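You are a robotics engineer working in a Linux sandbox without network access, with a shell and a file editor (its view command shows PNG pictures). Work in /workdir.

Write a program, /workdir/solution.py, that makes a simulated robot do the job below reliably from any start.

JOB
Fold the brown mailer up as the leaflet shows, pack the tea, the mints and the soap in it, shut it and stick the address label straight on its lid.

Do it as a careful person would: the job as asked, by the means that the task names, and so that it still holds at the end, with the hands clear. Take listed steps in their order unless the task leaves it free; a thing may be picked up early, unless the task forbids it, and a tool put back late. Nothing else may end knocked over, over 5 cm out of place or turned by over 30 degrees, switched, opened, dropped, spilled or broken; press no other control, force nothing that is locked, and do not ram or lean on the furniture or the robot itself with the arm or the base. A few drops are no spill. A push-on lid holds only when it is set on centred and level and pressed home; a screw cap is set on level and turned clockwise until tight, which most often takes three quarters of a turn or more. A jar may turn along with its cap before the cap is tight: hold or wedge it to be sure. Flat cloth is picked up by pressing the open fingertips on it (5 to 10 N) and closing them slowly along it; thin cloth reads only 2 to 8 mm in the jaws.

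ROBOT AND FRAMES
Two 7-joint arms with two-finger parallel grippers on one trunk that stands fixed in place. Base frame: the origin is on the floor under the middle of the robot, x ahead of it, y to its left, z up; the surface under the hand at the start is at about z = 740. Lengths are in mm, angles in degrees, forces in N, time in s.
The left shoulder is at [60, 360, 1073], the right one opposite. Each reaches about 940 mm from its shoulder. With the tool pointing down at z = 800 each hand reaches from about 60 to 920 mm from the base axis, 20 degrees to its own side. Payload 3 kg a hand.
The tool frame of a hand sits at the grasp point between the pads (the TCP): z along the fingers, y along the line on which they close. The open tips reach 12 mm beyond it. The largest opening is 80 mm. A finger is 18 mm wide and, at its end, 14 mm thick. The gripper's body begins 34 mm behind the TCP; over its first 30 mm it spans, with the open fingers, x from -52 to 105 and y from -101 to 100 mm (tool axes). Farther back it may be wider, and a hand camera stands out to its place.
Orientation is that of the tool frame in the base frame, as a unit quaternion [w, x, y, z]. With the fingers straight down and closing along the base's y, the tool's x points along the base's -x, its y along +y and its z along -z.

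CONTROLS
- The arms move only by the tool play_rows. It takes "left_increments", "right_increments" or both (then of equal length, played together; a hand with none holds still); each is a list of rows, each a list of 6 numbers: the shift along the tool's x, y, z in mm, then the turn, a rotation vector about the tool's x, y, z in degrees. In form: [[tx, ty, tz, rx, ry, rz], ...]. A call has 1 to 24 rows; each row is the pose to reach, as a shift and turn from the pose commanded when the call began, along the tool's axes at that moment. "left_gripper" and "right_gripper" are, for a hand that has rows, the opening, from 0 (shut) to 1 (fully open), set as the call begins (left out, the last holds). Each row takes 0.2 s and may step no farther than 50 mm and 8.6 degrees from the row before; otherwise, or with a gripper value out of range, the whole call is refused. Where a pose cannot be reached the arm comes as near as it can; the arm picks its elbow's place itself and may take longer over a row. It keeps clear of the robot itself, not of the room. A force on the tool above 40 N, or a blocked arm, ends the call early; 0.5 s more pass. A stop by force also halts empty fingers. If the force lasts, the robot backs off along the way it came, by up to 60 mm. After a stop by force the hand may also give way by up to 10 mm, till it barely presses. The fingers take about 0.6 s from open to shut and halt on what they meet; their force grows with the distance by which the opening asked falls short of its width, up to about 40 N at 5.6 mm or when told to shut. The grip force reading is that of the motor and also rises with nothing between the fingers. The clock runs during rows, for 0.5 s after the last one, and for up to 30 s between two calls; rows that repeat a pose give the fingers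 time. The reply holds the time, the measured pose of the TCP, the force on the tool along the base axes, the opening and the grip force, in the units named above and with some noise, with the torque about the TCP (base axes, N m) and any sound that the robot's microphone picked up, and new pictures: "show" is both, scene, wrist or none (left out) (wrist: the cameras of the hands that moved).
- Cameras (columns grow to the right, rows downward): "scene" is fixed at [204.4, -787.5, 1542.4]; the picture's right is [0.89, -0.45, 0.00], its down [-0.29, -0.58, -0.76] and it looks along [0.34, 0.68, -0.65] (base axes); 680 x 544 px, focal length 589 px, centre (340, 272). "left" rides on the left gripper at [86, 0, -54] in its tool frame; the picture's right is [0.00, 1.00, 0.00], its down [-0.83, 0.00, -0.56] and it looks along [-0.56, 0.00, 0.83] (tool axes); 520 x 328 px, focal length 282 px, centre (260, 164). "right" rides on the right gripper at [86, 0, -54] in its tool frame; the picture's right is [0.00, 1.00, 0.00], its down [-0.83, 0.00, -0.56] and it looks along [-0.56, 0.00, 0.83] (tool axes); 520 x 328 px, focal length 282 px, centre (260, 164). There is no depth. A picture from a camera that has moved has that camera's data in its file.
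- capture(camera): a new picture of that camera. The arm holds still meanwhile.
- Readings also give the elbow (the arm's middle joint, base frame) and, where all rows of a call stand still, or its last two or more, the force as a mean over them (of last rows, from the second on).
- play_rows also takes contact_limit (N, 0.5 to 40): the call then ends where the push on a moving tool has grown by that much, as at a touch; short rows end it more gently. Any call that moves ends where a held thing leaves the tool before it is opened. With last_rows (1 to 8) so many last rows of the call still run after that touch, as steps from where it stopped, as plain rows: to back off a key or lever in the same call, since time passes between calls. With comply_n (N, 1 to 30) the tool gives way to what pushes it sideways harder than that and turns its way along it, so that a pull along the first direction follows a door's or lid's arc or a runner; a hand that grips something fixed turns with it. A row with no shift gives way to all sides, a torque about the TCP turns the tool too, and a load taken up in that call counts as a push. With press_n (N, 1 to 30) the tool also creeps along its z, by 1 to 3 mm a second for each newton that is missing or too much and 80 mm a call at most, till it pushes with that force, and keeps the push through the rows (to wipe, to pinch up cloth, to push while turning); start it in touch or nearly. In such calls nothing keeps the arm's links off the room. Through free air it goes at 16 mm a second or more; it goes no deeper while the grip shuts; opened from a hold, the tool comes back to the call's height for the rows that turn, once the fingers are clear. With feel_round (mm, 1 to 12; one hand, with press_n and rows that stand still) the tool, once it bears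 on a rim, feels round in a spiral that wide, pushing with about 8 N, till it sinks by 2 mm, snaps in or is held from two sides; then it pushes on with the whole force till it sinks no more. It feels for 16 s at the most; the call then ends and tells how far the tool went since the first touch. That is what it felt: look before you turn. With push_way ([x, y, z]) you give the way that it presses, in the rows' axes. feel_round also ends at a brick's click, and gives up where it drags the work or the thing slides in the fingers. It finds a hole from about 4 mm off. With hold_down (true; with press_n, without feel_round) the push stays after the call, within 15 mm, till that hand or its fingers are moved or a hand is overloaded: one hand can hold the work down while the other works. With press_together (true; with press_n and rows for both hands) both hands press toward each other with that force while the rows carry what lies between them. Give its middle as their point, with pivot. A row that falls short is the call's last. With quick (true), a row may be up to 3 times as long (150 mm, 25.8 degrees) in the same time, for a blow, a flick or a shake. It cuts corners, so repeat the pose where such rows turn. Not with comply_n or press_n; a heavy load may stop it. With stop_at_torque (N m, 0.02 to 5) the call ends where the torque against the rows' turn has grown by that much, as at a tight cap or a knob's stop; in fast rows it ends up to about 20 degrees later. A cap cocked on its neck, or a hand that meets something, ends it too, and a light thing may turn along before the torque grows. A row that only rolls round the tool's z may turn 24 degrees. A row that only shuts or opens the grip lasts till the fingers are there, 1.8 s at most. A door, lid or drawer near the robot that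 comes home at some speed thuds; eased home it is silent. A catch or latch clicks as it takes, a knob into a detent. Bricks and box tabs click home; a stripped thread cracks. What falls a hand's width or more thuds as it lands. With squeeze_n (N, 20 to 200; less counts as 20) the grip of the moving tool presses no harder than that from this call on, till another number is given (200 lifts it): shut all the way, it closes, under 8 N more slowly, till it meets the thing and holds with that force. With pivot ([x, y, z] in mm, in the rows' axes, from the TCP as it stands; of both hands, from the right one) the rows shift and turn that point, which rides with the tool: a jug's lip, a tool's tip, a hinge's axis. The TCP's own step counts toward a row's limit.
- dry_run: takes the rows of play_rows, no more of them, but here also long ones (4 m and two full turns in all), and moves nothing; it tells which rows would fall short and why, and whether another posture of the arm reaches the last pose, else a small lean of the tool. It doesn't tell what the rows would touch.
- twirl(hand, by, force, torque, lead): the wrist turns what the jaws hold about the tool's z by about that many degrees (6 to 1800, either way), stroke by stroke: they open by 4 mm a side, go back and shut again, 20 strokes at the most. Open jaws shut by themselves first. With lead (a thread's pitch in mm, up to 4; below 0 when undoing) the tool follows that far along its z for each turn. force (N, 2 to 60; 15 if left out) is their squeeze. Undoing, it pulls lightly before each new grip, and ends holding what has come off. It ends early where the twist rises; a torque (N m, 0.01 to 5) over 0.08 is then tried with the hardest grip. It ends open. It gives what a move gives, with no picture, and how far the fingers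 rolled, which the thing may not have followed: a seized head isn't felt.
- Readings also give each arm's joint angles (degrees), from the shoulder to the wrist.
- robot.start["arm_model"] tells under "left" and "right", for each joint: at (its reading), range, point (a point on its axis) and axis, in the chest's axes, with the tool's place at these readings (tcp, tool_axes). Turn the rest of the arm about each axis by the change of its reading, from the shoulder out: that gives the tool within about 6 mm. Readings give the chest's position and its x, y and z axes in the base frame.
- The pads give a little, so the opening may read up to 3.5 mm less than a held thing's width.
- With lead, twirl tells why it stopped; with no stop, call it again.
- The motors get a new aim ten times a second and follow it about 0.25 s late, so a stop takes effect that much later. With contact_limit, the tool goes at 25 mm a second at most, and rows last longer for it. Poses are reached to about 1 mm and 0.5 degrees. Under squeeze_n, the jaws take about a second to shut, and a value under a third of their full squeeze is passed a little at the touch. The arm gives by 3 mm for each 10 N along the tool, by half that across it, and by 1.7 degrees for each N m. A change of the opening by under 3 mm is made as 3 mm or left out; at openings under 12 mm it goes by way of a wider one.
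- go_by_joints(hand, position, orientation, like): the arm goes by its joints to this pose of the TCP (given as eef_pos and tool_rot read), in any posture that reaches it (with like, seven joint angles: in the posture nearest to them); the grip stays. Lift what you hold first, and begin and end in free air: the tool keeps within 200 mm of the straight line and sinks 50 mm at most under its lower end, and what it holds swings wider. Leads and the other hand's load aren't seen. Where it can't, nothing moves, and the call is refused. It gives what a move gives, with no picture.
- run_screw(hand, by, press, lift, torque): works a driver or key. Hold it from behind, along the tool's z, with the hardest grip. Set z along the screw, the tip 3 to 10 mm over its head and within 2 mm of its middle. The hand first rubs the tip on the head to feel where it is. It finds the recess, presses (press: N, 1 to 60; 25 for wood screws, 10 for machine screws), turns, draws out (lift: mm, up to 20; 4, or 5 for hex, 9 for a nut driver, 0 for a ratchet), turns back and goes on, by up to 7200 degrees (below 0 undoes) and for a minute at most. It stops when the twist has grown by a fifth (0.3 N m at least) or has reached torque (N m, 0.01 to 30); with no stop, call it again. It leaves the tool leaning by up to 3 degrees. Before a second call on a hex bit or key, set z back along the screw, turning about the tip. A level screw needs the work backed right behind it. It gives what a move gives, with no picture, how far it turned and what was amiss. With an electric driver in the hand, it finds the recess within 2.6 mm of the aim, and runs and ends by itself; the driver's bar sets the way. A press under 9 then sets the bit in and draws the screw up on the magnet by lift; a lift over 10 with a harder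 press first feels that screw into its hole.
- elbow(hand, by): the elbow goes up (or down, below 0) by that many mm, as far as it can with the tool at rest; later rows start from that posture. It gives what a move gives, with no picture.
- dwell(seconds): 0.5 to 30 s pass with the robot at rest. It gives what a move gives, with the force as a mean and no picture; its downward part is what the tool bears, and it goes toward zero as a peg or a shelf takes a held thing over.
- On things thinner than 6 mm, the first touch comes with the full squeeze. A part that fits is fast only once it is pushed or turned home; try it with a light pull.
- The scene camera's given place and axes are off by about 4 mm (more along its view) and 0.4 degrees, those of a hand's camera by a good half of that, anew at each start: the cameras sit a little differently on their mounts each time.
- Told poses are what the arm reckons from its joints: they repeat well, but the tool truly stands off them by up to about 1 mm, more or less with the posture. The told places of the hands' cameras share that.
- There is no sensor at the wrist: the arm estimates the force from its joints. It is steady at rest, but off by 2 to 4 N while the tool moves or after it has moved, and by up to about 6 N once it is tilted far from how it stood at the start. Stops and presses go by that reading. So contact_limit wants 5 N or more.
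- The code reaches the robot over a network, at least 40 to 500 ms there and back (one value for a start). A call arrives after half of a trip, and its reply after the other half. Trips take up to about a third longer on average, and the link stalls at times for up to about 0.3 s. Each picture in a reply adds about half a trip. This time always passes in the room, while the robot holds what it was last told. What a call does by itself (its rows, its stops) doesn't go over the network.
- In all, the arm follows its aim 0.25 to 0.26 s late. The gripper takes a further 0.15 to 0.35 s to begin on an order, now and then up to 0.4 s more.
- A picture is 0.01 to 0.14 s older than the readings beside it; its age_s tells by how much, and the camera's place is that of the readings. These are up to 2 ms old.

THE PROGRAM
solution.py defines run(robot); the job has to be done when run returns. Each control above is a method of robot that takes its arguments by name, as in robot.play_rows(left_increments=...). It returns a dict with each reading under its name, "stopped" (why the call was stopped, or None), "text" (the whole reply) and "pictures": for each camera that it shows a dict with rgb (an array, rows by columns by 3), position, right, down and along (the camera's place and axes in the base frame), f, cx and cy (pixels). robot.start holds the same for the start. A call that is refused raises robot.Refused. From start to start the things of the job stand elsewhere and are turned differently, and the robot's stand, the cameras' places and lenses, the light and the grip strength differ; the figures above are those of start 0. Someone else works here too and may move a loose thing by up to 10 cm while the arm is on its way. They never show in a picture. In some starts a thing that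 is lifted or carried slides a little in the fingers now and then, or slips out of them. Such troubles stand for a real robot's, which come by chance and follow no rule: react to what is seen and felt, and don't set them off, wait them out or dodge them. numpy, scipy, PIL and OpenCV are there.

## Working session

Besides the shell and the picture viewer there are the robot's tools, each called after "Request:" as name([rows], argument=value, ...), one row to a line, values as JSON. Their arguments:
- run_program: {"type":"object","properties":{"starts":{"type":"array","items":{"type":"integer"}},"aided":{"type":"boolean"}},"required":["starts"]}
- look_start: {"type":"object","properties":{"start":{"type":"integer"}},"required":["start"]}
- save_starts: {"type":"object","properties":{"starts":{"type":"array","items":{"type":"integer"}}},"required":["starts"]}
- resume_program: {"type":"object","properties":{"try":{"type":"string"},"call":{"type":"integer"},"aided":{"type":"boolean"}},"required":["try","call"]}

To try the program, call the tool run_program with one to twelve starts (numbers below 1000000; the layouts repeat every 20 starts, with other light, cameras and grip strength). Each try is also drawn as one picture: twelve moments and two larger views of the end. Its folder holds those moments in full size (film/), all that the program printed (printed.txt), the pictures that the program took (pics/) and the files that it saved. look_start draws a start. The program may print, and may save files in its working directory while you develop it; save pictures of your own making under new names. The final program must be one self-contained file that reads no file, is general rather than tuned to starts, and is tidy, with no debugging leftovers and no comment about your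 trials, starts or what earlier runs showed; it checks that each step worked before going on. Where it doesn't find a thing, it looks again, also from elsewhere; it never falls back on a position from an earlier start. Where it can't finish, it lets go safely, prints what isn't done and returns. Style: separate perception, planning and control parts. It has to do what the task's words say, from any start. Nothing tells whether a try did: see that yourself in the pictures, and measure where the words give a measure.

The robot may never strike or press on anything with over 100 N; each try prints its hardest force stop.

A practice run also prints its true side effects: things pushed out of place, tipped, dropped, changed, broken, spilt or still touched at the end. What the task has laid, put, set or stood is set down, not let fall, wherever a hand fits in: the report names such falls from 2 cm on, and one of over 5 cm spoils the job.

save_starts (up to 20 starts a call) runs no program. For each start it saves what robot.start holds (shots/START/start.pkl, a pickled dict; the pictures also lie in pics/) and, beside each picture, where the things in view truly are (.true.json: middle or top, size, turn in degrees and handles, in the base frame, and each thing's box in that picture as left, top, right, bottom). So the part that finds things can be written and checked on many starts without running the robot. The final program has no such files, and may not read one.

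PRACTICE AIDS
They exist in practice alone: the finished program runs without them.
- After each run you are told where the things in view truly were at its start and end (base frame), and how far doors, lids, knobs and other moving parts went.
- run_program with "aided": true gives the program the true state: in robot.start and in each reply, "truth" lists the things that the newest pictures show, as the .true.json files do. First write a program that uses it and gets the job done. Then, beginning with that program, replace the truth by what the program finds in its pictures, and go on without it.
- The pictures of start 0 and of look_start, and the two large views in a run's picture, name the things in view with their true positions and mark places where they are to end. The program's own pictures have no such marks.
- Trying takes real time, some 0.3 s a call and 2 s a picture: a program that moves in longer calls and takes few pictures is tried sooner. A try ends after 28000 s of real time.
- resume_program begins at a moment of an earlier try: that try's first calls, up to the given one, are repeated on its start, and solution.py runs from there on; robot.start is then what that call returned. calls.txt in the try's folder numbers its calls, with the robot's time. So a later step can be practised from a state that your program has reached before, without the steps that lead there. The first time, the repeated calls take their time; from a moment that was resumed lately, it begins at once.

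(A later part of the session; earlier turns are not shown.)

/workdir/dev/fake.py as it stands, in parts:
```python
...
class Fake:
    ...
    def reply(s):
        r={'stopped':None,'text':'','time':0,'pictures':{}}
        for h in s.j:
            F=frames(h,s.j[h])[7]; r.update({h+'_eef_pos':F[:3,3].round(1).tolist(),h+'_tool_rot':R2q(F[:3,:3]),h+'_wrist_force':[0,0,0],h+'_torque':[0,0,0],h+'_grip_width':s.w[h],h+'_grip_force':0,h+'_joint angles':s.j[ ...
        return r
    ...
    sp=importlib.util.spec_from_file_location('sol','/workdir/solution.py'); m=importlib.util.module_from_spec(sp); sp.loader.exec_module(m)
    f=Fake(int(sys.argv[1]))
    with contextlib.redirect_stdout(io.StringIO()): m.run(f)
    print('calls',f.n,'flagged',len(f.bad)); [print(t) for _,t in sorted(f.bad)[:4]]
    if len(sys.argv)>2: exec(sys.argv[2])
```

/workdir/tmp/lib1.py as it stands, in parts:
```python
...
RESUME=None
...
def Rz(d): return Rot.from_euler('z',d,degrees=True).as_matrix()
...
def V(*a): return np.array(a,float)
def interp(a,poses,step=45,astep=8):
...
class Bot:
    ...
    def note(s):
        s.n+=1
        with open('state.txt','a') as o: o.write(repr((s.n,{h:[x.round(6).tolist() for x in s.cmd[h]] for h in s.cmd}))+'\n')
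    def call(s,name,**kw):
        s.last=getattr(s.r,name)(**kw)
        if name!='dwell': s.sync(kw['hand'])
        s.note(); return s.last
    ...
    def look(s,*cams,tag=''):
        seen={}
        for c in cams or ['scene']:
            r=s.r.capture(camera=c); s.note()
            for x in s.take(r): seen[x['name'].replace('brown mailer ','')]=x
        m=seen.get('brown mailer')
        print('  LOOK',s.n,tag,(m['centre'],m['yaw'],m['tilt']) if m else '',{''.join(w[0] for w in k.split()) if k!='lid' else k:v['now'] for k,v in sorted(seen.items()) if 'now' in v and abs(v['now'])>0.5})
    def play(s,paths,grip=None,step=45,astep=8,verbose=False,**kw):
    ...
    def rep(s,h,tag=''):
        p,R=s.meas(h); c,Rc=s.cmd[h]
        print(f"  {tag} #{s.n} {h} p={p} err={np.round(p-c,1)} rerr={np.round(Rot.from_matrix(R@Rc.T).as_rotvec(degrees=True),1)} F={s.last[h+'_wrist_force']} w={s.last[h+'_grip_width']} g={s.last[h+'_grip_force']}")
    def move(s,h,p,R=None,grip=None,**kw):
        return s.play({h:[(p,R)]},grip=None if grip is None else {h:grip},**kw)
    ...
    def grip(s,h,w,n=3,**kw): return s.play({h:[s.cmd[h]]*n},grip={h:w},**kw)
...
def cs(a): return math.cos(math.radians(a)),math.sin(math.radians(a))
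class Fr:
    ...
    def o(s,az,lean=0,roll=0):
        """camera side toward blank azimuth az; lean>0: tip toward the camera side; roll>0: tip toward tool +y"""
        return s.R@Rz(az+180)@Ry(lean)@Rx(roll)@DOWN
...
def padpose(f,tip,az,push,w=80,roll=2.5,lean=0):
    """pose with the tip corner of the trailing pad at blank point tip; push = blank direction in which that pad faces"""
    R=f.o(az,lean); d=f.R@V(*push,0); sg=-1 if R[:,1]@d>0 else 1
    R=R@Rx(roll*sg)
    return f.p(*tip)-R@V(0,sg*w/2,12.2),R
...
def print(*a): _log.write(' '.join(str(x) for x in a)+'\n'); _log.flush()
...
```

```bash
cd /workdir
./mk 026 17 <<'E'
def run(robot):
    b=Bot(robot); f=Fr.__new__(Fr); f.c=V(427,-83.5,740); f.R=Rz(-100)
    def fe(a,r,roll): c,s=cs(a); return padpose(f,(-25,61.5-r*c-1.5*s,r*s+1.5-1.5*c),180,(0,1),roll=roll)
    def pin(a,r=176,dz=0): c,s=cs(a); return (f.p(-25,61.5-r*c,r*s+1.5+dz),fe(0,0,90-a)[1])
    b.play({'left':[fe(14,198,30),fe(4,198,30),fe(4,174,30)]})
    b.play({'left':[fe(a,170,30) for a in np.arange(10,56,5)]},verbose=True); b.rep('right'); b.look(tag='55')
    b.play({'left':[fe(a,170,30) for a in np.arange(50,14,-5)]},verbose=True); b.look(tag='free')
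    b.play({'left':[fe(a,170,30) for a in np.arange(20,51,5)]+[fe(52,168,26)]},verbose=True); b.look(tag='52')
    b.play({'left':[pin(64)]}); b.grip('left',0,n=5,verbose=True); b.look(tag='pinched')
    b.play({'right':[(b.cmd['right'][0]+V(0,0,15),None),(f.p(100,250,150),None),(f.p(300,150,250),f.o(-90))]})
    b.look(tag='holder gone')
    b.play({'left':[pin(a,dz=-3) for a in np.arange(65,91,5)]},verbose=True); b.look(tag='90')
    b.play({'left':[pin(a,dz=-3) for a in np.arange(95,131,5)]},verbose=True); b.look(tag='130')
    for a0 in (130,115,100,85,70):
        b.play({'left':[pin(a,dz=-2) for a in np.arange(a0-5,a0-16,-5)]},verbose=True); b.look(tag=str(a0-15))
    b.grip('left',80,n=5,verbose=True); b.look(tag='open')
E
python - <<'E'
import re
s=open('/workdir/dev/fake.py').read()
s=s.replace("    f=Fake(int(sys.argv[1]))\n","""    f=Fake(int(sys.argv[1]))
    if getattr(m,'RESUME',None):
        f.n=m.RESUME[0]
        for h in f.j:
            p,R=map(np.array,m.RESUME[1][h]); j=m.RESUME[2][h] if len(m.RESUME)>2 else f.j[h]; f.j[h]=ik(h,np.array(j),p,R,it=300)[0]
        f.start=dict(f.reply(),truth=f.start['truth'])
""")
open('/workdir/dev/fake.py','w').write(s)
s=open('/workdir/tmp/lib1.py').read()
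s=s.replace("for h in s.cmd}))+'\\n')","for h in s.cmd},{h:list(s.last[h+'_joint angles']) for h in s.cmd}))+'\\n')")
open('/workdir/tmp/lib1.py','w').write(s)
E
grep -n "state.txt" tmp/lib1.py; python dev/fake.py 9
```

```text
29:        with open('state.txt','a') as o: o.write(repr((s.n,{h:[x.round(6).tolist() for x in s.cmd[h]] for h in s.cmd},{h:list(s.last[h+'_joint angles']) for h in s.cmd}))+'\n')
calls 45 flagged 5
[call 32] gap (147.4, 'l5c', 'l5c') low (100.2, 'body', 'left') short 33.3 {'l': [34, 69, 2, 36, 15, 111, -64]}
[call 23] gap (-2.3, 'body', 'l5c') low (65.9, 'shank', 'left') short 0.0 {'l': [39, 12, 9, 135, -57, 21, 0]}
[call 25] gap (0.8, 'body', 'l5c') low (140.3, 'shank', 'left') short 0.0 {'l': [40, 12, 9, 136, -58, 21, 0]}
[call 26] gap (0.8, 'body', 'l5c') low (149.9, 'body', 'left') short 0.0 {'l': [40, 12, 9, 136, -58, 21, 0]}
```

```bash
cd /workdir; ./mk 026 17 <<'E'
def run(robot):
    b=Bot(robot); f=Fr.__new__(Fr); f.c=V(427,-83.5,740); f.R=Rz(-100)
    def fe(a,r,roll): c,s=cs(a); return padpose(f,(-25,61.5-r*c-1.5*s,r*s+1.5-1.5*c),180,(0,1),roll=roll)
    def pin(a,r=176,dz=0): c,s=cs(a); return (f.p(-25,61.5-r*c,r*s+1.5+dz),fe(0,0,90-a)[1])
    b.play({'right':[(f.p(-15,90,24),None),(f.p(50,90,24),None),(f.p(50,90,19),None)]}); b.move('right',f.p(50,86,10),step=1.2)
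    b.play({'left':[fe(14,198,30),fe(4,198,30),fe(4,174,30)]})
    b.play({'left':[fe(a,170,30) for a in np.arange(10,56,5)]},verbose=True); b.rep('right'); b.look(tag='55')
    b.play({'left':[fe(a,170,30) for a in np.arange(50,14,-5)]},verbose=True); b.look(tag='free')
    b.play({'left':[fe(a,170,30) for a in np.arange(20,51,5)]+[fe(52,168,26)]},verbose=True); b.look(tag='52')
    b.play({'left':[pin(64)]}); b.grip('left',0,n=5,verbose=True); b.look(tag='pinched')
    b.play({'right':[(f.p(50,100,30),None),(f.p(150,150,80),None),(f.p(300,100,250),f.o(-90))]})
    b.look(tag='holder gone')
    b.play({'left':[pin(a,dz=-3) for a in np.arange(65,91,5)]},verbose=True); b.look(tag='90')
    b.play({'left':[pin(a,dz=-3) for a in np.arange(95,116,5)]},verbose=True); b.look(tag='115')
    for a0 in (115,100,85,70):
        b.play({'left':[pin(a,dz=-2) for a in np.arange(a0-5,a0-16,-5)]},verbose=True); b.look(tag=str(a0-15))
    b.grip('left',80,n=5,verbose=True); b.look(tag='open')
E
python dev/fake.py 9
```

```text
calls 45 flagged 4
[call 25] gap (5.2, 'body', 'l5c') low (65.9, 'shank', 'left') short 0.0 {'l': [39, 12, 9, 135, -57, 21, 0]}
[call 27] gap (8.2, 'body', 'l5c') low (140.3, 'shank', 'left') short 0.0 {'l': [40, 12, 9, 136, -58, 21, 0]}
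[call 28] gap (8.2, 'body', 'l5c') low (149.9, 'body', 'left') short 0.0 {'l': [40, 12, 9, 136, -58, 21, 0]}
[call 21] gap (9.8, 'body', 'l5c') low (37.2, 'shank', 'left') short 0.0 {'l': [41, 11, 8, 135, -65, 21, 7]}
```

```bash
cd /workdir; python dev/fake.py 9 "print(f.hist[5][0]); f.show(5,(427,-83),-100,{},views=((180,15),(270,15)))" | tail -1; tail -3 runs/026*/calls.txt | cut -c1-300
```

```text
        11.9463144 ,  59.63274507,  20.93747838])}
15 21.7 s capture
16 25.0 s play_rows
17 25.1 s capture
```

View /workdir/tmp/a.png

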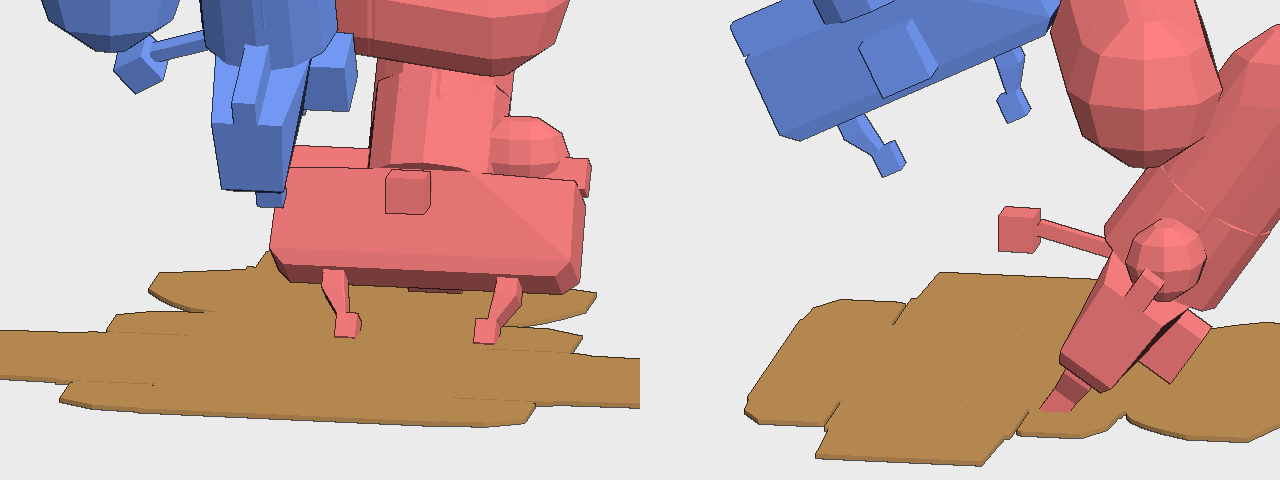

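```bash
cd /workdir; ./mk 026 17 <<'E'
def run(robot):
    b=Bot(robot); f=Fr.__new__(Fr); f.c=V(427,-83.5,740); f.R=Rz(-100)
    def fe(a,r,roll): c,s=cs(a); return padpose(f,(-25,61.5-r*c-1.5*s,r*s+1.5-1.5*c),180,(0,1),roll=roll,w=44)
    def pin(a,r=176,dz=0): c,s=cs(a); return (f.p(-25,61.5-r*c,r*s+1.5+dz),fe(0,0,90-a)[1])
    b.play({'right':[(f.p(-15,90,24),None),(f.p(50,90,24),None),(f.p(50,90,19),None)]}); b.move('right',f.p(50,86,10),step=1.2)
    b.play({'left':[fe(14,230,30),fe(5,230,30),fe(5,174,30)]},grip={'left':44})
    b.play({'left':[fe(a,170,35) for a in np.arange(10,46,5)]+[fe(48,168,35)]},verbose=True); b.rep('right'); b.look(tag='48')
    b.play({'left':[pin(55)]}); b.grip('left',0,n=5,verbose=True); b.look(tag='pinched')
    b.play({'right':[(f.p(50,100,30),None),(f.p(150,150,80),None),(f.p(300,100,250),f.o(-90))]})
    b.look(tag='holder gone')
    b.play({'left':[pin(a,dz=-3) for a in np.arange(60,91,5)]},verbose=True); b.look(tag='90')
    b.play({'left':[pin(a,dz=-3) for a in np.arange(95,116,5)]},verbose=True); b.look(tag='115')
    for a0 in (115,100,85,70):
        b.play({'left':[pin(a,dz=-2) for a in np.arange(a0-5,a0-16,-5)]},verbose=True); b.look(tag=str(a0-15))
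    b.grip('left',80,n=5,verbose=True); b.look(tag='open')
E
python dev/fake.py 9
```

```text
calls 41 flagged 0
```

Request:
resume_program(try="026_start9", call=17, aided=true)

```text
start 9: the program ran to its end; ended at 52 s after 24 calls; force stops 0; side effects: wo box front is still touched; picture: runs/027_start9/film.png
truly, at the start (base frame, mm): brown mailer middle [424.0, -83.0, 741.0], turned -100.0 degrees; tea middle [649.0, 225.0, 750.0], turned 138.0 degrees; brown mailer inside top [428.0, -83.0, 743.0], turned -100.0 degrees; mints middle [349.0, 289.0, 749.0], turned -126.0 degrees; soap middle [568.0, 356.0, 750.0], turned -34.0 degrees; address label middle [539.0, -387.0, 815.0], turned -125.0 degrees; brown mailer left inner wall middle [460.0, 121.0, 741.0], turned to 0.0 degrees (shut 90.0, open 0.0); brown mailer left wall top middle [453.0, 87.0, 741.0], turned to 0.0 degrees (shut 90.0, open 0.0); brown mailer left outer wall middle [447.0, 51.0, 741.0], turned to 0.0 degrees (shut 90.0, open 0.0); brown mailer left back ear middle [537.0, 27.0, 741.0], turned to 0.0 degrees (shut 90.0, open 0.0); brown mailer right lid wing middle [588.0, -229.0, 741.0], turned to 0.0 degrees (shut 90.0, open 0.0); brown mailer left front ear middle [354.0, 59.0, 741.0], turned to -0.0 degrees (shut 90.0, open 0.0); brown mailer lid middle [607.0, -115.0, 741.0], turned to -0.0 degrees (shut 90.0, open 0.0); brown mailer tuck flap middle [695.0, -130.0, 741.0], turned to -0.0 degrees (shut 90.0, open 0.0); label feeder middle [573.0, -411.0, 777.0], turned -125.0 degrees; brown mailer right back ear middle [493.0, -224.0, 741.0], turned to 0.0 degrees (shut 90.0, open 0.0)
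truly, at the end (base frame, mm): brown mailer middle [477.0, -93.0, 811.0], turned -100.0 degrees; tea middle [649.0, 225.0, 750.0], turned 138.0 degrees; soap middle [568.0, 356.0, 750.0], turned -34.0 degrees; address label middle [539.0, -387.0, 815.0], turned -125.0 degrees; brown mailer right front ear middle [405.0, -209.0, 890.0], turned to 0.0 degrees (shut 90.0, open 0.0); brown mailer left outer wall middle [501.0, 41.0, 810.0], turned to -0.0 degrees (shut 90.0, open 0.0); brown mailer left wall top middle [507.0, 76.0, 810.0], turned to -0.0 degrees (shut 90.0, open 0.0); brown mailer right outer wall middle [453.0, -227.0, 812.0], turned to -0.1 degrees (shut 90.0, open 0.0); brown mailer back wall middle [544.0, -105.0, 757.0], turned to 49.1 degrees (shut 90.0, open 0.0); brown mailer right inner wall middle [440.0, -297.0, 812.0], turned to -0.0 degrees (shut 90.0, open 0.0); brown mailer left inner wall middle [514.0, 111.0, 809.0], turned to -0.0 degrees (shut 90.0, open 0.0); brown mailer right wall top middle [447.0, -262.0, 812.0], turned to -0.0 degrees (shut 90.0, open 0.0); brown mailer left back ear middle [565.0, 20.0, 756.0], turned to 0.1 degrees (shut 90.0, open 0.0); label feeder middle [573.0, -411.0, 777.0], turned -125.0 degrees; brown mailer right back ear middle [520.0, -231.0, 758.0], turned to 0.0 degrees (shut 90.0, open 0.0); brown mailer lid middle [634.0, -122.0, 749.0], turned to 1.7 degrees (shut 90.0, open 0.0)
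truly, parts that move: brown mailer left inner wall turns from 90 (shut) to 0 (open) degrees: 0 at the start, 0 to 0 on the way, -0 at the end; brown mailer left wall top turns from 90 (shut) to 0 (open) degrees: 0 at the start, 0 to 0 on the way, -0 at the end; brown mailer left outer wall turns from 90 (shut) to 0 (open) degrees: 0 at the start, -0.3 to 2 on the way, -0 at the end; brown mailer left back ear turns from 90 (shut) to 0 (open) degrees: 0 at the start, 0 to 0.1 on the way, 0.1 at the end; brown mailer right lid wing turns from 90 (shut) to 0 (open) degrees: 0 at the start, 0 to 0.1 on the way, 0.1 at the end; brown mailer left front ear turns from 90 (shut) to 0 (open) degrees: -0 at the start, -0 to -0 on the way, 0 at the end; brown mailer lid turns from 90 (shut) to 0 (open) degrees: -0 at the start, -0 to 3.1 on the way, 1.7 at the end; brown mailer tuck flap turns from 90 (shut) to 0 (open) degrees: -0 at the start, -0 to -0 on the way, -0 at the end
```

```bash
cd /workdir; cat runs/027*/log.txt
```

```text
   #21 left p=[390.8 -51.6 887.8] err=[-0.2  0.2 -0.2] rerr=[-0.   0.1 -0.1] F=[-0.4, -1.1, -1.9] w=44.2 g=0.6
   #21 right p=[ 506.1 -148.8  757.9] err=[ 3.1 -1.1  7.9] rerr=[-0.1 -0.2 -0.3] F=[-3.6, -6.9, 22.0] w=80.0 g=0.1
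  LOOK 22 48 ([446.0, -86.0, 787.0], -100.0, 47) {'bw': 46.9, 'fw': 4.4, 'low': 2.0, 'row': 2.3}
   #24 left p=[391.7 -51.9 885.9] err=[-0.8  0.1  0.2] rerr=[ 0.1  0.2 -0.1] F=[-2.1, -1.3, 1.5] w=2.9 g=31.0
  LOOK 25 pinched ([452.0, -87.0, 792.0], -100.0, 55) {'bw': 54.6, 'fw': 0.6, 'low': 2.0, 'row': 2.1}
  LOOK 27 holder gone ([460.0, -88.0, 797.0], -100.0, 48) {'bw': 41.8, 'fw': 6.2, 'low': 0.8, 'row': 0.8}
   #28 left p=[492.  -70.1 914.8] err=[ 0.1 -0.5  0.3] rerr=[ 0.1 -0.5  0. ] F=[0.1, -2.1, 1.1] w=2.5 g=31.0
  LOOK 29 90 ([510.0, -98.0, 807.0], -100.0, 69) {'bw': 62.3}
   #30 left p=[568.2 -83.6 908.8] err=[ 3.  -1.1 10.8] rerr=[ 0.1 -0.3 -0.3] F=[0.6, -1.0, 20.1] w=2.6 g=31.1
  LOOK 31 115 ([538.0, -103.0, 803.0], -100.0, 95) {'bw': 94.6, 'fw': 20.9}
   #32 left p=[521.7 -74.2 912.8] err=[-0.3  0.7 -0. ] rerr=[-0.2 -0.5 -0.2] F=[-0.3, -1.7, 0.3] w=2.5 g=31.0
  LOOK 33 100 ([519.0, -99.0, 803.0], -100.0, 81) {'bw': 79.9, 'lid': 1.1}
   #34 left p=[477.2 -66.5 914.5] err=[ 0.4  0.4 -0.3] rerr=[-0.1 -0.   0.1] F=[0.7, -1.2, 0.3] w=2.3 g=31.2
  LOOK 35 85 ([495.0, -95.0, 807.0], -100.0, 72) {'bw': 68.3, 'lid': 3.1}
   #36 left p=[432.2 -59.5 904.6] err=[-0.4 -0.4 -0.3] rerr=[0.3 0.  0. ] F=[0.5, -0.9, -1.9] w=2.3 g=31.9
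  LOOK 37 70 ([473.0, -92.0, 804.0], -100.0, 61) {'bw': 56.9, 'lid': 3.1}
   #38 left p=[392.8 -52.3 883.3] err=[ 0.3 -0.3 -0.4] rerr=[-0.1  0.1 -0.2] F=[0.3, -2.0, -0.1] w=2.3 g=31.4
  LOOK 39 55 ([455.0, -89.0, 795.0], -100.0, 49) {'bw': 46.5, 'fw': 6.6}
   #40 left p=[392.6 -52.1 883. ] err=[ 0.1 -0.1 -0.7] rerr=[ 0.1  0.2 -0.2] F=[0.4, -1.5, 0.0] w=80.0 g=0.0
  LOOK 41 open ([477.0, -93.0, 811.0], -100.0, 55) {'bw': 49.1, 'lid': 1.7}
```

```bash
cd /workdir
./mk 027 31 <<'E'
def run(robot):
    b=Bot(robot); f=Fr.__new__(Fr); f.c=V(427,-83.5,740); f.R=Rz(-100)
    def fe(a,r,roll): c,s=cs(a); return padpose(f,(-25,61.5-r*c-1.5*s,r*s+1.5-1.5*c),180,(0,1),roll=roll,w=44)
    def pin(a,r=176,dz=0): c,s=cs(a); return (f.p(-25,61.5-r*c,r*s+1.5+dz),fe(0,0,90-a)[1])
    for i in range(2):
        b.call('dwell',seconds=30); b.rep('left'); b.look(tag='held')
    b.play({'left':[pin(100,dz=0),pin(90,dz=130)]},verbose=True); b.look(tag='air')
    b.call('dwell',seconds=20); b.look(tag='air later')
    print(b.last['text'])
E
```

```text
(no output)
```

Request:
resume_program(try="027_start9", call=31, aided=true)

```text
start 9: the program ran to its end; ended at 128 s after 8 calls; force stops 0; side effects: wo box front is still touched; picture: runs/028_start9/film.png
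truly, at the start (base frame, mm): brown mailer middle [424.0, -83.0, 741.0], turned -100.0 degrees; tea middle [649.0, 225.0, 750.0], turned 138.0 degrees; brown mailer inside top [428.0, -83.0, 743.0], turned -100.0 degrees; mints middle [349.0, 289.0, 749.0], turned -126.0 degrees; soap middle [568.0, 356.0, 750.0], turned -34.0 degrees; address label middle [539.0, -387.0, 815.0], turned -125.0 degrees; brown mailer left inner wall middle [460.0, 121.0, 741.0], turned to 0.0 degrees (shut 90.0, open 0.0); brown mailer left wall top middle [453.0, 87.0, 741.0], turned to 0.0 degrees (shut 90.0, open 0.0); brown mailer left outer wall middle [447.0, 51.0, 741.0], turned to 0.0 degrees (shut 90.0, open 0.0); brown mailer left back ear middle [537.0, 27.0, 741.0], turned to 0.0 degrees (shut 90.0, open 0.0); brown mailer right lid wing middle [588.0, -229.0, 741.0], turned to 0.0 degrees (shut 90.0, open 0.0); brown mailer left front ear middle [354.0, 59.0, 741.0], turned to -0.0 degrees (shut 90.0, open 0.0); brown mailer lid middle [607.0, -115.0, 741.0], turned to -0.0 degrees (shut 90.0, open 0.0); brown mailer tuck flap middle [695.0, -130.0, 741.0], turned to -0.0 degrees (shut 90.0, open 0.0); label feeder middle [573.0, -411.0, 777.0], turned -125.0 degrees; brown mailer right back ear middle [493.0, -224.0, 741.0], turned to 0.0 degrees (shut 90.0, open 0.0)
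truly, at the end (base frame, mm): brown mailer middle [495.0, -94.0, 933.0], turned -100.0 degrees; tea middle [649.0, 225.0, 750.0], turned 138.0 degrees; mints middle [349.0, 289.0, 749.0], turned -126.0 degrees; address label middle [539.0, -387.0, 815.0], turned -125.0 degrees; brown mailer front wall middle [488.0, -93.0, 1027.0], turned to 6.2 degrees (shut 90.0, open 0.0); brown mailer left front ear middle [510.0, 33.0, 1027.0], turned to 0.0 degrees (shut 90.0, open 0.0); brown mailer right inner wall middle [461.0, -298.0, 932.0], turned to -0.0 degrees (shut 90.0, open 0.0); brown mailer right wall top middle [467.0, -263.0, 933.0], turned to -0.0 degrees (shut 90.0, open 0.0); brown mailer right front ear middle [466.0, -219.0, 1025.0], turned to 0.0 degrees (shut 90.0, open 0.0); brown mailer right outer wall middle [472.0, -228.0, 933.0], turned to 0.6 degrees (shut 90.0, open 0.0); brown mailer back wall middle [529.0, -99.0, 854.0], turned to 50.2 degrees (shut 90.0, open 0.0); brown mailer right back ear middle [506.0, -224.0, 855.0], turned to 0.0 degrees (shut 90.0, open 0.0); brown mailer left back ear middle [549.0, 27.0, 856.0], turned to 0.1 degrees (shut 90.0, open 0.0); label feeder middle [573.0, -411.0, 777.0], turned -125.0 degrees; brown mailer lid middle [605.0, -112.0, 804.0], turned to 0.7 degrees (shut 90.0, open 0.0); brown mailer right lid wing middle [586.0, -227.0, 803.0], turned to 0.2 degrees (shut 90.0, open 0.0)
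truly, parts that move: brown mailer left inner wall turns from 90 (shut) to 0 (open) degrees: 0 at the start, 0 to 0 on the way, -0 at the end; brown mailer left wall top turns from 90 (shut) to 0 (open) degrees: 0 at the start, 0 to 0 on the way, -0 at the end; brown mailer left outer wall turns from 90 (shut) to 0 (open) degrees: 0 at the start, 0 to 2 on the way, 0.4 at the end; brown mailer left back ear turns from 90 (shut) to 0 (open) degrees: 0 at the start, 0 to 0.1 on the way, 0.1 at the end; brown mailer right lid wing turns from 90 (shut) to 0 (open) degrees: 0 at the start, 0 to 0.2 on the way, 0.2 at the end; brown mailer left front ear turns from 90 (shut) to 0 (open) degrees: -0 at the start, -0 to -0 on the way, 0 at the end; brown mailer lid turns from 90 (shut) to 0 (open) degrees: -0 at the start, -0 to 0.7 on the way, 0.7 at the end; brown mailer tuck flap turns from 90 (shut) to 0 (open) degrees: -0 at the start, -0 to -0 on the way, -0 at the end
```

```bash
cd /workdir; cat runs/028*/log.txt | cut -c1-260
```

```text
   #32 left p=[569.1 -83.6 911.3] err=[ 3.9 -1.1 13.3] rerr=[-0.5 -0.5 -0.1] F=[2.2, -2.1, 25.8] w=2.9 g=30.6
  LOOK 33 held ([535.0, -102.0, 803.0], -100.0, 97) {'bw': 96.7, 'fw': 18.5, 'low': 0.7, 'row': 0.7}
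   #34 left p=[569.  -83.6 911.1] err=[ 3.8 -1.1 13.1] rerr=[-0.5 -0.4 -0.2] F=[2.0, -2.1, 25.8] w=2.9 g=30.6
  LOOK 35 held ([535.0, -102.0, 803.0], -100.0, 97) {'bw': 96.7, 'fw': 18.5, 'row': 0.7}
   #36 left p=[ 492.2  -69.3 1046.9] err=[ 0.3  0.3 -0.6] rerr=[-0.2 -0.1  0. ] F=[1.1, -0.6, -1.0] w=2.9 g=30.4
  LOOK 37 air ([495.0, -93.0, 934.0], -100.0, 83) {'bw': 50.1, 'fw': 6.2, 'lid': 0.7, 'row': 0.6}
  LOOK 39 air later ([495.0, -94.0, 933.0], -100.0, 84) {'bw': 50.2, 'fw': 6.2, 'lid': 0.7, 'row': 0.6}
time: 127.6
left_eef_pos: [492.1, -69.4, 1047.4]
left_tool_rot: [0.002, 0.766, 0.643, 0.0]
left_wrist_force: [1.1, -0.3, -2.3]
left_mean force: [1.09, -0.36, -2.08]
left_torque: [0.04, -0.04, -0.23]
left_grip_width: 2.9
left_grip_force: 30.9
left_joint angles: [50.8, 11.5, -6.3, 107.3, 1.5, 61.0, -56.0]
left_elbow: [158.0, 254.9, 1366.1]
right_eef_pos: [473.1, -396.2, 989.9]
right_tool_rot: [0.0, 0.087, 0.996, 0.0]
right_wrist_force: [-0.9, -0.7, -0.9]
right_mean force: [-1.01, -0.81, -0.91]
right_torque: [-0.01, -0.06, -0.07]
right_grip_width: 80.0
right_grip_force: 0.0
right_joint angles: [-2.1, -16.4, -3.0, 149.5, -1.1, 46.8, 5.8]
right_elbow: [49.9, -363.9, 1399.0]
chest position: [0.1, 0.1, 1072.8]
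chest axes: [[1.0, 0.0, 0.0], [0.0, 1.0, 0.0], [0.0, 0.0, 1.0]]
```

```bash
cd /workdir
./mk 027 27 <<'E'
def run(robot):
    b=Bot(robot); f=Fr.__new__(Fr); f.c=V(427,-83.5,740); f.R=Rz(-100)
    def ori(roll): return padpose(f,(0,0,0),180,(0,1),roll=roll)[1]
    def pin(be,ps,r=53,dz=0):
        c,s=cs(be); C,S=cs(ps); return (f.p(-25,61.5-123*c-r*C,1.5+123*s+r*S+dz),ori(90-ps))
    b.play({'left':[pin(be,np.interp(be,[0,55],[80,55])) for be in np.arange(50,19,-5)]},verbose=True); b.look(tag='20')
    b.play({'left':[pin(be,np.interp(be,[0,55],[80,55])) for be in np.arange(16,-1,-4)]},verbose=True); b.look(tag='0')
    b.play({'left':[pin(0,a,dz=-3) for a in np.arange(85,106,5)]},verbose=True); b.look(tag='105')
    b.play({'left':[pin(0,a,dz=-3) for a in np.arange(110,126,5)]},verbose=True); b.look(tag='125')
    print(b.last['text'])
E
python dev/fake.py 9
```

```text
calls 35 flagged 0
```

Request:
resume_program(try="027_start9", call=27, aided=true)

```text
start 9: the program ran to its end; ended at 47 s after 8 calls; force stops 0; side effects: wo box front is still touched; picture: runs/029_start9/film.png
truly, at the start (base frame, mm): brown mailer middle [424.0, -83.0, 741.0], turned -100.0 degrees; tea middle [649.0, 225.0, 750.0], turned 138.0 degrees; brown mailer inside top [428.0, -83.0, 743.0], turned -100.0 degrees; mints middle [349.0, 289.0, 749.0], turned -126.0 degrees; soap middle [568.0, 356.0, 750.0], turned -34.0 degrees; address label middle [539.0, -387.0, 815.0], turned -125.0 degrees; brown mailer left inner wall middle [460.0, 121.0, 741.0], turned to 0.0 degrees (shut 90.0, open 0.0); brown mailer left wall top middle [453.0, 87.0, 741.0], turned to 0.0 degrees (shut 90.0, open 0.0); brown mailer left outer wall middle [447.0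, 51.0, 741.0], turned to 0.0 degrees (shut 90.0, open 0.0); brown mailer left back ear middle [537.0, 27.0, 741.0], turned to 0.0 degrees (shut 90.0, open 0.0); brown mailer right lid wing middle [588.0, -229.0, 741.0], turned to 0.0 degrees (shut 90.0, open 0.0); brown mailer left front ear middle [354.0, 59.0, 741.0], turned to -0.0 degrees (shut 90.0, open 0.0); brown mailer lid middle [607.0, -115.0, 741.0], turned to -0.0 degrees (shut 90.0, open 0.0); brown mailer tuck flap middle [695.0, -130.0, 741.0], turned to -0.0 degrees (shut 90.0, open 0.0); label feeder middle [573.0, -411.0, 777.0], turned -125.0 degrees; brown mailer right back ear middle [493.0, -224.0, 741.0], turned to 0.0 degrees (shut 90.0, open 0.0)
truly, at the end (base frame, mm): brown mailer middle [429.0, -83.0, 741.0], turned -100.0 degrees; tea middle [649.0, 225.0, 750.0], turned 138.0 degrees; brown mailer inside top [433.0, -84.0, 743.0], turned -100.0 degrees; mints middle [349.0, 289.0, 749.0], turned -126.0 degrees; address label middle [539.0, -387.0, 815.0], turned -125.0 degrees; brown mailer front wall middle [386.0, -75.0, 768.0], turned to 124.9 degrees (shut 90.0, open 0.0); brown mailer left front ear middle [409.0, 50.0, 767.0], turned to 0.0 degrees (shut 90.0, open 0.0); brown mailer back wall middle [519.0, -100.0, 753.0], turned to 21.1 degrees (shut 90.0, open 0.0); brown mailer right front ear middle [363.0, -200.0, 767.0], turned to 0.0 degrees (shut 90.0, open 0.0); brown mailer right outer wall middle [404.0, -217.0, 742.0], turned to 0.4 degrees (shut 90.0, open 0.0); brown mailer right back ear middle [495.0, -225.0, 753.0], turned to 0.0 degrees (shut 90.0, open 0.0); brown mailer right wall top middle [398.0, -252.0, 742.0], turned to -0.0 degrees (shut 90.0, open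 0.0); brown mailer lid middle [604.0, -115.0, 786.0], turned to -0.1 degrees (shut 90.0, open 0.0); brown mailer left lid wing middle [625.0, -1.0, 787.0], turned to 0.1 degrees (shut 90.0, open 0.0); label feeder middle [573.0, -411.0, 777.0], turned -125.0 degrees; brown mailer right inner wall middle [391.0, -287.0, 742.0], turned to -0.0 degrees (shut 90.0, open 0.0)
truly, parts that move: brown mailer left inner wall turns from 90 (shut) to 0 (open) degrees: 0 at the start, 0 to 0 on the way, -0 at the end; brown mailer left wall top turns from 90 (shut) to 0 (open) degrees: 0 at the start, 0 to 0 on the way, -0 at the end; brown mailer left outer wall turns from 90 (shut) to 0 (open) degrees: 0 at the start, 0 to 2 on the way, 0.4 at the end; brown mailer left back ear turns from 90 (shut) to 0 (open) degrees: 0 at the start, 0 to 0 on the way, 0 at the end; brown mailer right lid wing turns from 90 (shut) to 0 (open) degrees: 0 at the start, 0 to 0.1 on the way, 0.1 at the end; brown mailer left front ear turns from 90 (shut) to 0 (open) degrees: -0 at the start, -0 to -0 on the way, 0 at the end; brown mailer lid turns from 90 (shut) to 0 (open) degrees: -0 at the start, -0.1 to 5.2 on the way, -0.1 at the end; brown mailer tuck flap turns from 90 (shut) to 0 (open) degrees: -0 at the start, -0 to -0 on the way, -0 at the end
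```

```bash
cd /workdir; cat runs/029*/log.txt | cut -c1-260 | head -16
```

```text
   #28 left p=[361.2 -46.5 834.2] err=[ 0.2 -0.   0.5] rerr=[-0.1 -0.4 -0.2] F=[0.7, -3.0, 2.7] w=2.9 g=30.6
  LOOK 29 20 ([432.0, -84.0, 763.0], -100.0, 20) {'bw': 21.6, 'fw': 48.7, 'low': 0.8, 'row': 0.8}
   #30 left p=[361.9 -46.7 793.9] err=[ 0.2 -0.1  0.2] rerr=[-0.  -0.3 -0.2] F=[-0.5, -2.2, 1.7] w=2.9 g=30.6
  LOOK 31 0 ([429.0, -83.0, 742.0], -100.0, 0) {'bw': 21.4, 'fw': 78.3, 'low': 0.7, 'row': 0.7}
   #32 left p=[385.6 -51.6 793. ] err=[ 1.3 -1.   3.3] rerr=[-0.1 -0.5 -0.1] F=[0.0, -2.3, 5.8] w=2.9 g=30.4
  LOOK 33 105 ([429.0, -84.0, 741.0], -100.0, 0) {'bw': 21.2, 'fw': 104.0}
   #34 left p=[402.4 -54.1 785. ] err=[ 1.7 -0.6  3.1] rerr=[-0.1 -0.2 -0.3] F=[-0.1, 0.3, 10.4] w=2.9 g=30.9
  LOOK 35 125 ([429.0, -83.0, 741.0], -100.0, 0) {'bw': 21.1, 'fw': 124.9}
time: 46.9
left_eef_pos: [402.4, -54.1, 785.0]
left_tool_rot: [-0.229, 0.733, 0.612, -0.192]
left_wrist_force: [-0.1, 0.3, 10.4]
left_torque: [0.0, -0.17, -0.09]
left_grip_width: 2.9
left_grip_force: 30.9
left_joint angles: [26.5, 41.6, 19.6, 104.8, 6.7, 64.8, -59.9]
```

```bash
cd /workdir
cat >> tmp/lib1.py <<'E'
def frame(x,y,yaw): f=Fr.__new__(Fr); f.c=V(x,y,740); f.R=Rz(yaw); return f
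def plane(f,h,ps,az=None):
    """closing along blank y, fingers along a panel at angle ps from the front"""
    return padpose(f,(0,0,0),(180 if h=='left' else 0) if az is None else az,(0,1),roll=90-ps)[1]
E
./mk 029 35 <<'E'
def run(robot):
    b=Bot(robot); f=frame(429,-83,-100)
    def pin(ps,r=53,dz=0): C,S=cs(ps); return (f.p(-25,-61.5-r*C,1.5+r*S+dz),plane(f,'left',ps))
    def te(a,r,roll): c,s=cs(a); return padpose(f,(40,61.5+r*c+1.5*s,r*s+1.5-1.5*c),0,(0,-1),roll=roll,w=44)
    def tp(a,r=231,dz=0): c,s=cs(a); return (f.p(40,61.5+r*c,r*s+1.5+dz),plane(f,'right',180-a))
    b.play({'left':[pin(a,dz=-3) for a in np.arange(120,79,-5)]},verbose=True); b.look(tag='80')
    b.play({'right':[(te(24,275,25)[0]+V(0,0,80),te(24,275,25)[1]),te(16,275,25),te(18,232,25)]},grip={'right':44},verbose=True)
    b.play({'right':[te(a,232,25) for a in np.arange(20,36,3)]+[te(a,np.interp(a,[35,60],[232,220]),25) for a in np.arange(38,61,3)]},verbose=True); b.look(tag='60')
    b.play({'right':[tp(65)]}); b.grip('right',0,n=5,verbose=True); b.look(tag='pinched')
    b.play({'right':[tp(a,dz=-3) for a in np.arange(67,76,4)]},verbose=True)
    b.grip('left',50,n=5); b.play({'left':[(f.p(-25,-100,130),None),(f.p(-300,-50,200),None)]},verbose=True); b.look(tag='left gone')
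    b.play({'right':[tp(a,dz=-3) for a in np.arange(80,121,4)]},verbose=True); b.look(tag='120')
    b.play({'right':[tp(a,dz=-3) for a in np.arange(124,149,4)]},verbose=True); b.look(tag='148')
    b.play({'right':[tp(a,dz=-3) for a in np.arange(144,89,-4)]},verbose=True); b.look(tag='92')
    b.play({'right':[tp(90,dz=30)]},verbose=True); b.look(tag='air')
E
python dev/fake.py 9
```

```text
calls 55 flagged 0
```

Request:
resume_program(try="029_start9", call=35, aided=true)

```text
start 9: the program ran to its end; ended at 79 s after 20 calls; force stops 0; side effects: wo box flap is still touched; picture: runs/030_start9/film.png
truly, at the start (base frame, mm): brown mailer middle [424.0, -83.0, 741.0], turned -100.0 degrees; tea middle [649.0, 225.0, 750.0], turned 138.0 degrees; brown mailer inside top [428.0, -83.0, 743.0], turned -100.0 degrees; mints middle [349.0, 289.0, 749.0], turned -126.0 degrees; soap middle [568.0, 356.0, 750.0], turned -34.0 degrees; address label middle [539.0, -387.0, 815.0], turned -125.0 degrees; brown mailer left inner wall middle [460.0, 121.0, 741.0], turned to 0.0 degrees (shut 90.0, open 0.0); brown mailer left wall top middle [453.0, 87.0, 741.0], turned to 0.0 degrees (shut 90.0, open 0.0); brown mailer left outer wall middle [447.0, 51.0, 741.0], turned to 0.0 degrees (shut 90.0, open 0.0); brown mailer left back ear middle [537.0, 27.0, 741.0], turned to 0.0 degrees (shut 90.0, open 0.0); brown mailer right lid wing middle [588.0, -229.0, 741.0], turned to 0.0 degrees (shut 90.0, open 0.0); brown mailer left front ear middle [354.0, 59.0, 741.0], turned to -0.0 degrees (shut 90.0, open 0.0); brown mailer lid middle [607.0, -115.0, 741.0], turned to -0.0 degrees (shut 90.0, open 0.0); brown mailer tuck flap middle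 [695.0, -130.0, 741.0], turned to -0.0 degrees (shut 90.0, open 0.0); label feeder middle [573.0, -411.0, 777.0], turned -125.0 degrees; brown mailer right back ear middle [493.0, -224.0, 741.0], turned to 0.0 degrees (shut 90.0, open 0.0)
truly, at the end (base frame, mm): brown mailer middle [408.0, -82.0, 768.0], turned -100.0 degrees; tea middle [649.0, 225.0, 750.0], turned 138.0 degrees; brown mailer inside top [411.0, -82.0, 771.0], turned -100.0 degrees; mints middle [349.0, 289.0, 749.0], turned -126.0 degrees; soap middle [568.0, 356.0, 750.0], turned -34.0 degrees; address label middle [539.0, -387.0, 815.0], turned -125.0 degrees; brown mailer tuck flap middle [489.0, -93.0, 1001.0], turned to -1.1 degrees (shut 90.0, open 0.0); brown mailer lid middle [490.0, -94.0, 913.0], turned to 26.1 degrees (shut 90.0, open 0.0); brown mailer right lid wing middle [470.0, -209.0, 915.0], turned to 0.1 degrees (shut 90.0, open 0.0); brown mailer left lid wing middle [510.0, 20.0, 912.0], turned to 0.1 degrees (shut 90.0, open 0.0); brown mailer back wall middle [477.0, -93.0, 823.0], turned to 40.7 degrees (shut 90.0, open 0.0); brown mailer left inner wall middle [444.0, 122.0, 767.0], turned to -0.1 degrees (shut 90.0, open 0.0); brown mailer right back ear middle [455.0, -219.0, 823.0], turned to 0.0 degrees (shut 90.0, open 0.0); brown mailer left wall top middle [438.0, 88.0, 767.0], turned to -0.1 degrees (shut 90.0, open 0.0); brown mailer left back ear middle [499.0, 33.0, 821.0], turned to 0.0 degrees (shut 90.0, open 0.0); brown mailer left outer wall middle [432.0, 52.0, 767.0], turned to 0.7 degrees (shut 90.0, open 0.0)
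truly, parts that move: brown mailer left inner wall turns from 90 (shut) to 0 (open) degrees: 0 at the start, -0.1 to 0 on the way, -0.1 at the end; brown mailer left wall top turns from 90 (shut) to 0 (open) degrees: 0 at the start, -0.1 to 0 on the way, -0.1 at the end; brown mailer left outer wall turns from 90 (shut) to 0 (open) degrees: 0 at the start, 0 to 1.9 on the way, 0.7 at the end; brown mailer left back ear turns from 90 (shut) to 0 (open) degrees: 0 at the start, 0 to 0 on the way, 0 at the end; brown mailer right lid wing turns from 90 (shut) to 0 (open) degrees: 0 at the start, 0 to 0.1 on the way, 0.1 at the end; brown mailer left front ear turns from 90 (shut) to 0 (open) degrees: -0 at the start, -0 to -0 on the way, -0 at the end; brown mailer lid turns from 90 (shut) to 0 (open) degrees: -0 at the start, -0.1 to 69.6 on the way, 26.1 at the end; brown mailer tuck flap turns from 90 (shut) to 0 (open) degrees: -0 at the start, -10.8 to 6.3 on the way, -1.1 at the end
```

```bash
cd /workdir; cat runs/030*/log.txt | cut -c1-260
```

```text
   #36 left p=[364.9 -46.8 793.7] err=[ 1.2 -0.7  3. ] rerr=[-0.3 -0.6  0.1] F=[2.2, -1.3, 10.1] w=2.9 g=30.6
  LOOK 37 80 ([432.0, -82.0, 741.0], -100.0, 0) {'bw': 20.9, 'fw': 78.8}
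   #38 right p=[ 686.  -169.2  831.9] err=[ 0.2 -0.3 -0.2] rerr=[0.1 0.2 0.1] F=[-0.9, -1.0, -1.9] w=43.9 g=0.1
   #39 right p=[ 581.2 -150.9  949.9] err=[ 0.  -0.5 -0.2] rerr=[-0.1  0.1 -0. ] F=[0.0, -1.7, -1.3] w=44.1 g=0.4
  LOOK 40 60 ([431.0, -82.0, 747.0], -100.0, 5) {'bw': 47.6, 'fw': 83.7, 'low': 0.9, 'lid': 7.7, 'row': 0.8, 'tf': 3.2}
   #42 right p=[ 578.6 -150.2  951.1] err=[-0.2 -0.2  0.2] rerr=[ 0.2 -0.  -0.1] F=[1.2, -1.6, -0.9] w=2.9 g=31.4
  LOOK 43 pinched ([430.0, -82.0, 751.0], -100.0, 9) {'bw': 48.4, 'fw': 88.2, 'low': 1.9, 'lid': 7.5, 'row': 1.9}
   #44 right p=[ 541.3 -143.8  961.5] err=[-0.2 -0.3 -0.1] rerr=[ 0.3 -0.   0.1] F=[0.8, -0.7, 1.5] w=2.9 g=30.7
   #46 left p=[431.5 221.7 939.6] err=[-0.4  0.6 -0.4] rerr=[-0.1  0.2 -0.2] F=[0.6, -2.3, 0.4] w=50.2 g=0.0
  LOOK 47 left gone ([405.0, -79.0, 754.0], -100.0, 11) {'bw': 48.9, 'lid': 7.6, 'tf': 6.3}
   #48 right p=[ 368.4 -112.5  940.2] err=[-0.5  0.5  1.6] rerr=[ 0.2  0.  -0.1] F=[-1.9, 1.1, 5.5] w=2.9 g=30.6
  LOOK 49 120 ([371.0, -71.0, 742.0], -100.0, 0) {'bw': 83.7, 'fw': 62.5, 'lid': 31.2, 'tf': 5.0}
   #50 right p=[288.4 -99.1 861.6] err=[-1.3 -0.   0.7] rerr=[ 0.1 -0.5  0.3] F=[0.5, -1.8, 2.8] w=2.9 g=31.3
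  LOOK 51 148 ([371.0, -72.0, 741.0], -100.0, 0) {'bw': 90.7, 'fw': 62.3, 'lid': 69.6, 'tf': -10.8}
   #52 right p=[ 474.  -132.   969.7] err=[-0.7 -0.3  0.3] rerr=[-0.2 -0.1  0. ] F=[-1.3, 1.4, -0.4] w=2.9 g=31.1
  LOOK 53 92 ([390.0, -77.0, 754.0], -100.0, 11) {'bw': 47.3, 'lid': 32.9, 'tf': 1.3}
   #54 right p=[ 481.8 -133.3 1002.6] err=[-0.8 -0.2  0.1] rerr=[-0.2  0.   0.1] F=[-0.9, 0.0, -2.9] w=2.9 g=31.3
  LOOK 55 air ([408.0, -82.0, 768.0], -100.0, 24) {'bw': 40.7, 'low': 0.7, 'lid': 26.1, 'tf': -1.1}
```

```bash
cd /workdir
cat tmp/lay.py | head -50; python tmp/lay.py
```

```text
import sys; sys.path+=['/workdir/dev','/workdir/tmp']
from geo import *; from truth import truth
from rect import load,rect
ims=[]
for s in range(20):
    T=truth(s); S=0.3
    pic=load(f'shots/{s}/pics/000_scene.png')
    im=rect(pic,(0,0),-90,(-650,650),(50,1050),740,S).copy()
    uv=lambda p:(int((650-p[1])*S),int((1050-p[0])*S))
    m=T['brown mailer']
    for c,p,R in blank(m['centre'],m['yaw'],{}):
        P=(c.v@R.T+p)[::2]; cv2.polylines(im,[np.array([uv(q) for q in P])],True,(255,255,0),1)
    for n,t in T.items():
        if n.startswith('brown') or 'goal' in n: continue
        a=np.radians(t['yaw']); R=np.array([[np.cos(a),-np.sin(a)],[np.sin(a),np.cos(a)]])
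        P=np.array([[1,1],[1,-1],[-1,-1],[-1,1]])*np.array(t['size'][:2])/2@R.T+t['centre'][:2]
        cv2.polylines(im,[np.array([uv(q) for q in P])],True,(255,0,0),1)
    for x in range(200,1000,200):
        for y in range(-600,601,200): cv2.circle(im,uv((x,y)),1,(0,0,255),-1)
    cv2.putText(im,str(s),(3,16),0,0.6,(255,0,255),2); ims.append(im)
cv2.imwrite('tmp/a.png',np.vstack([np.hstack(ims[i:i+4]) for i in range(0,20,4)])[...,::-1])
print(list(T))
['brown mailer', 'tea', 'brown mailer inside', 'mints', 'soap', 'address label', 'brown mailer right lid wing', 'brown mailer right back ear', 'label feeder', 'brown mailer lid', 'brown mailer tuck flap', 'brown mailer back wall', 'brown mailer right inner wall', 'brown mailer left inner wall', 'brown mailer left wall top', 'brown mailer left lid wing']
```

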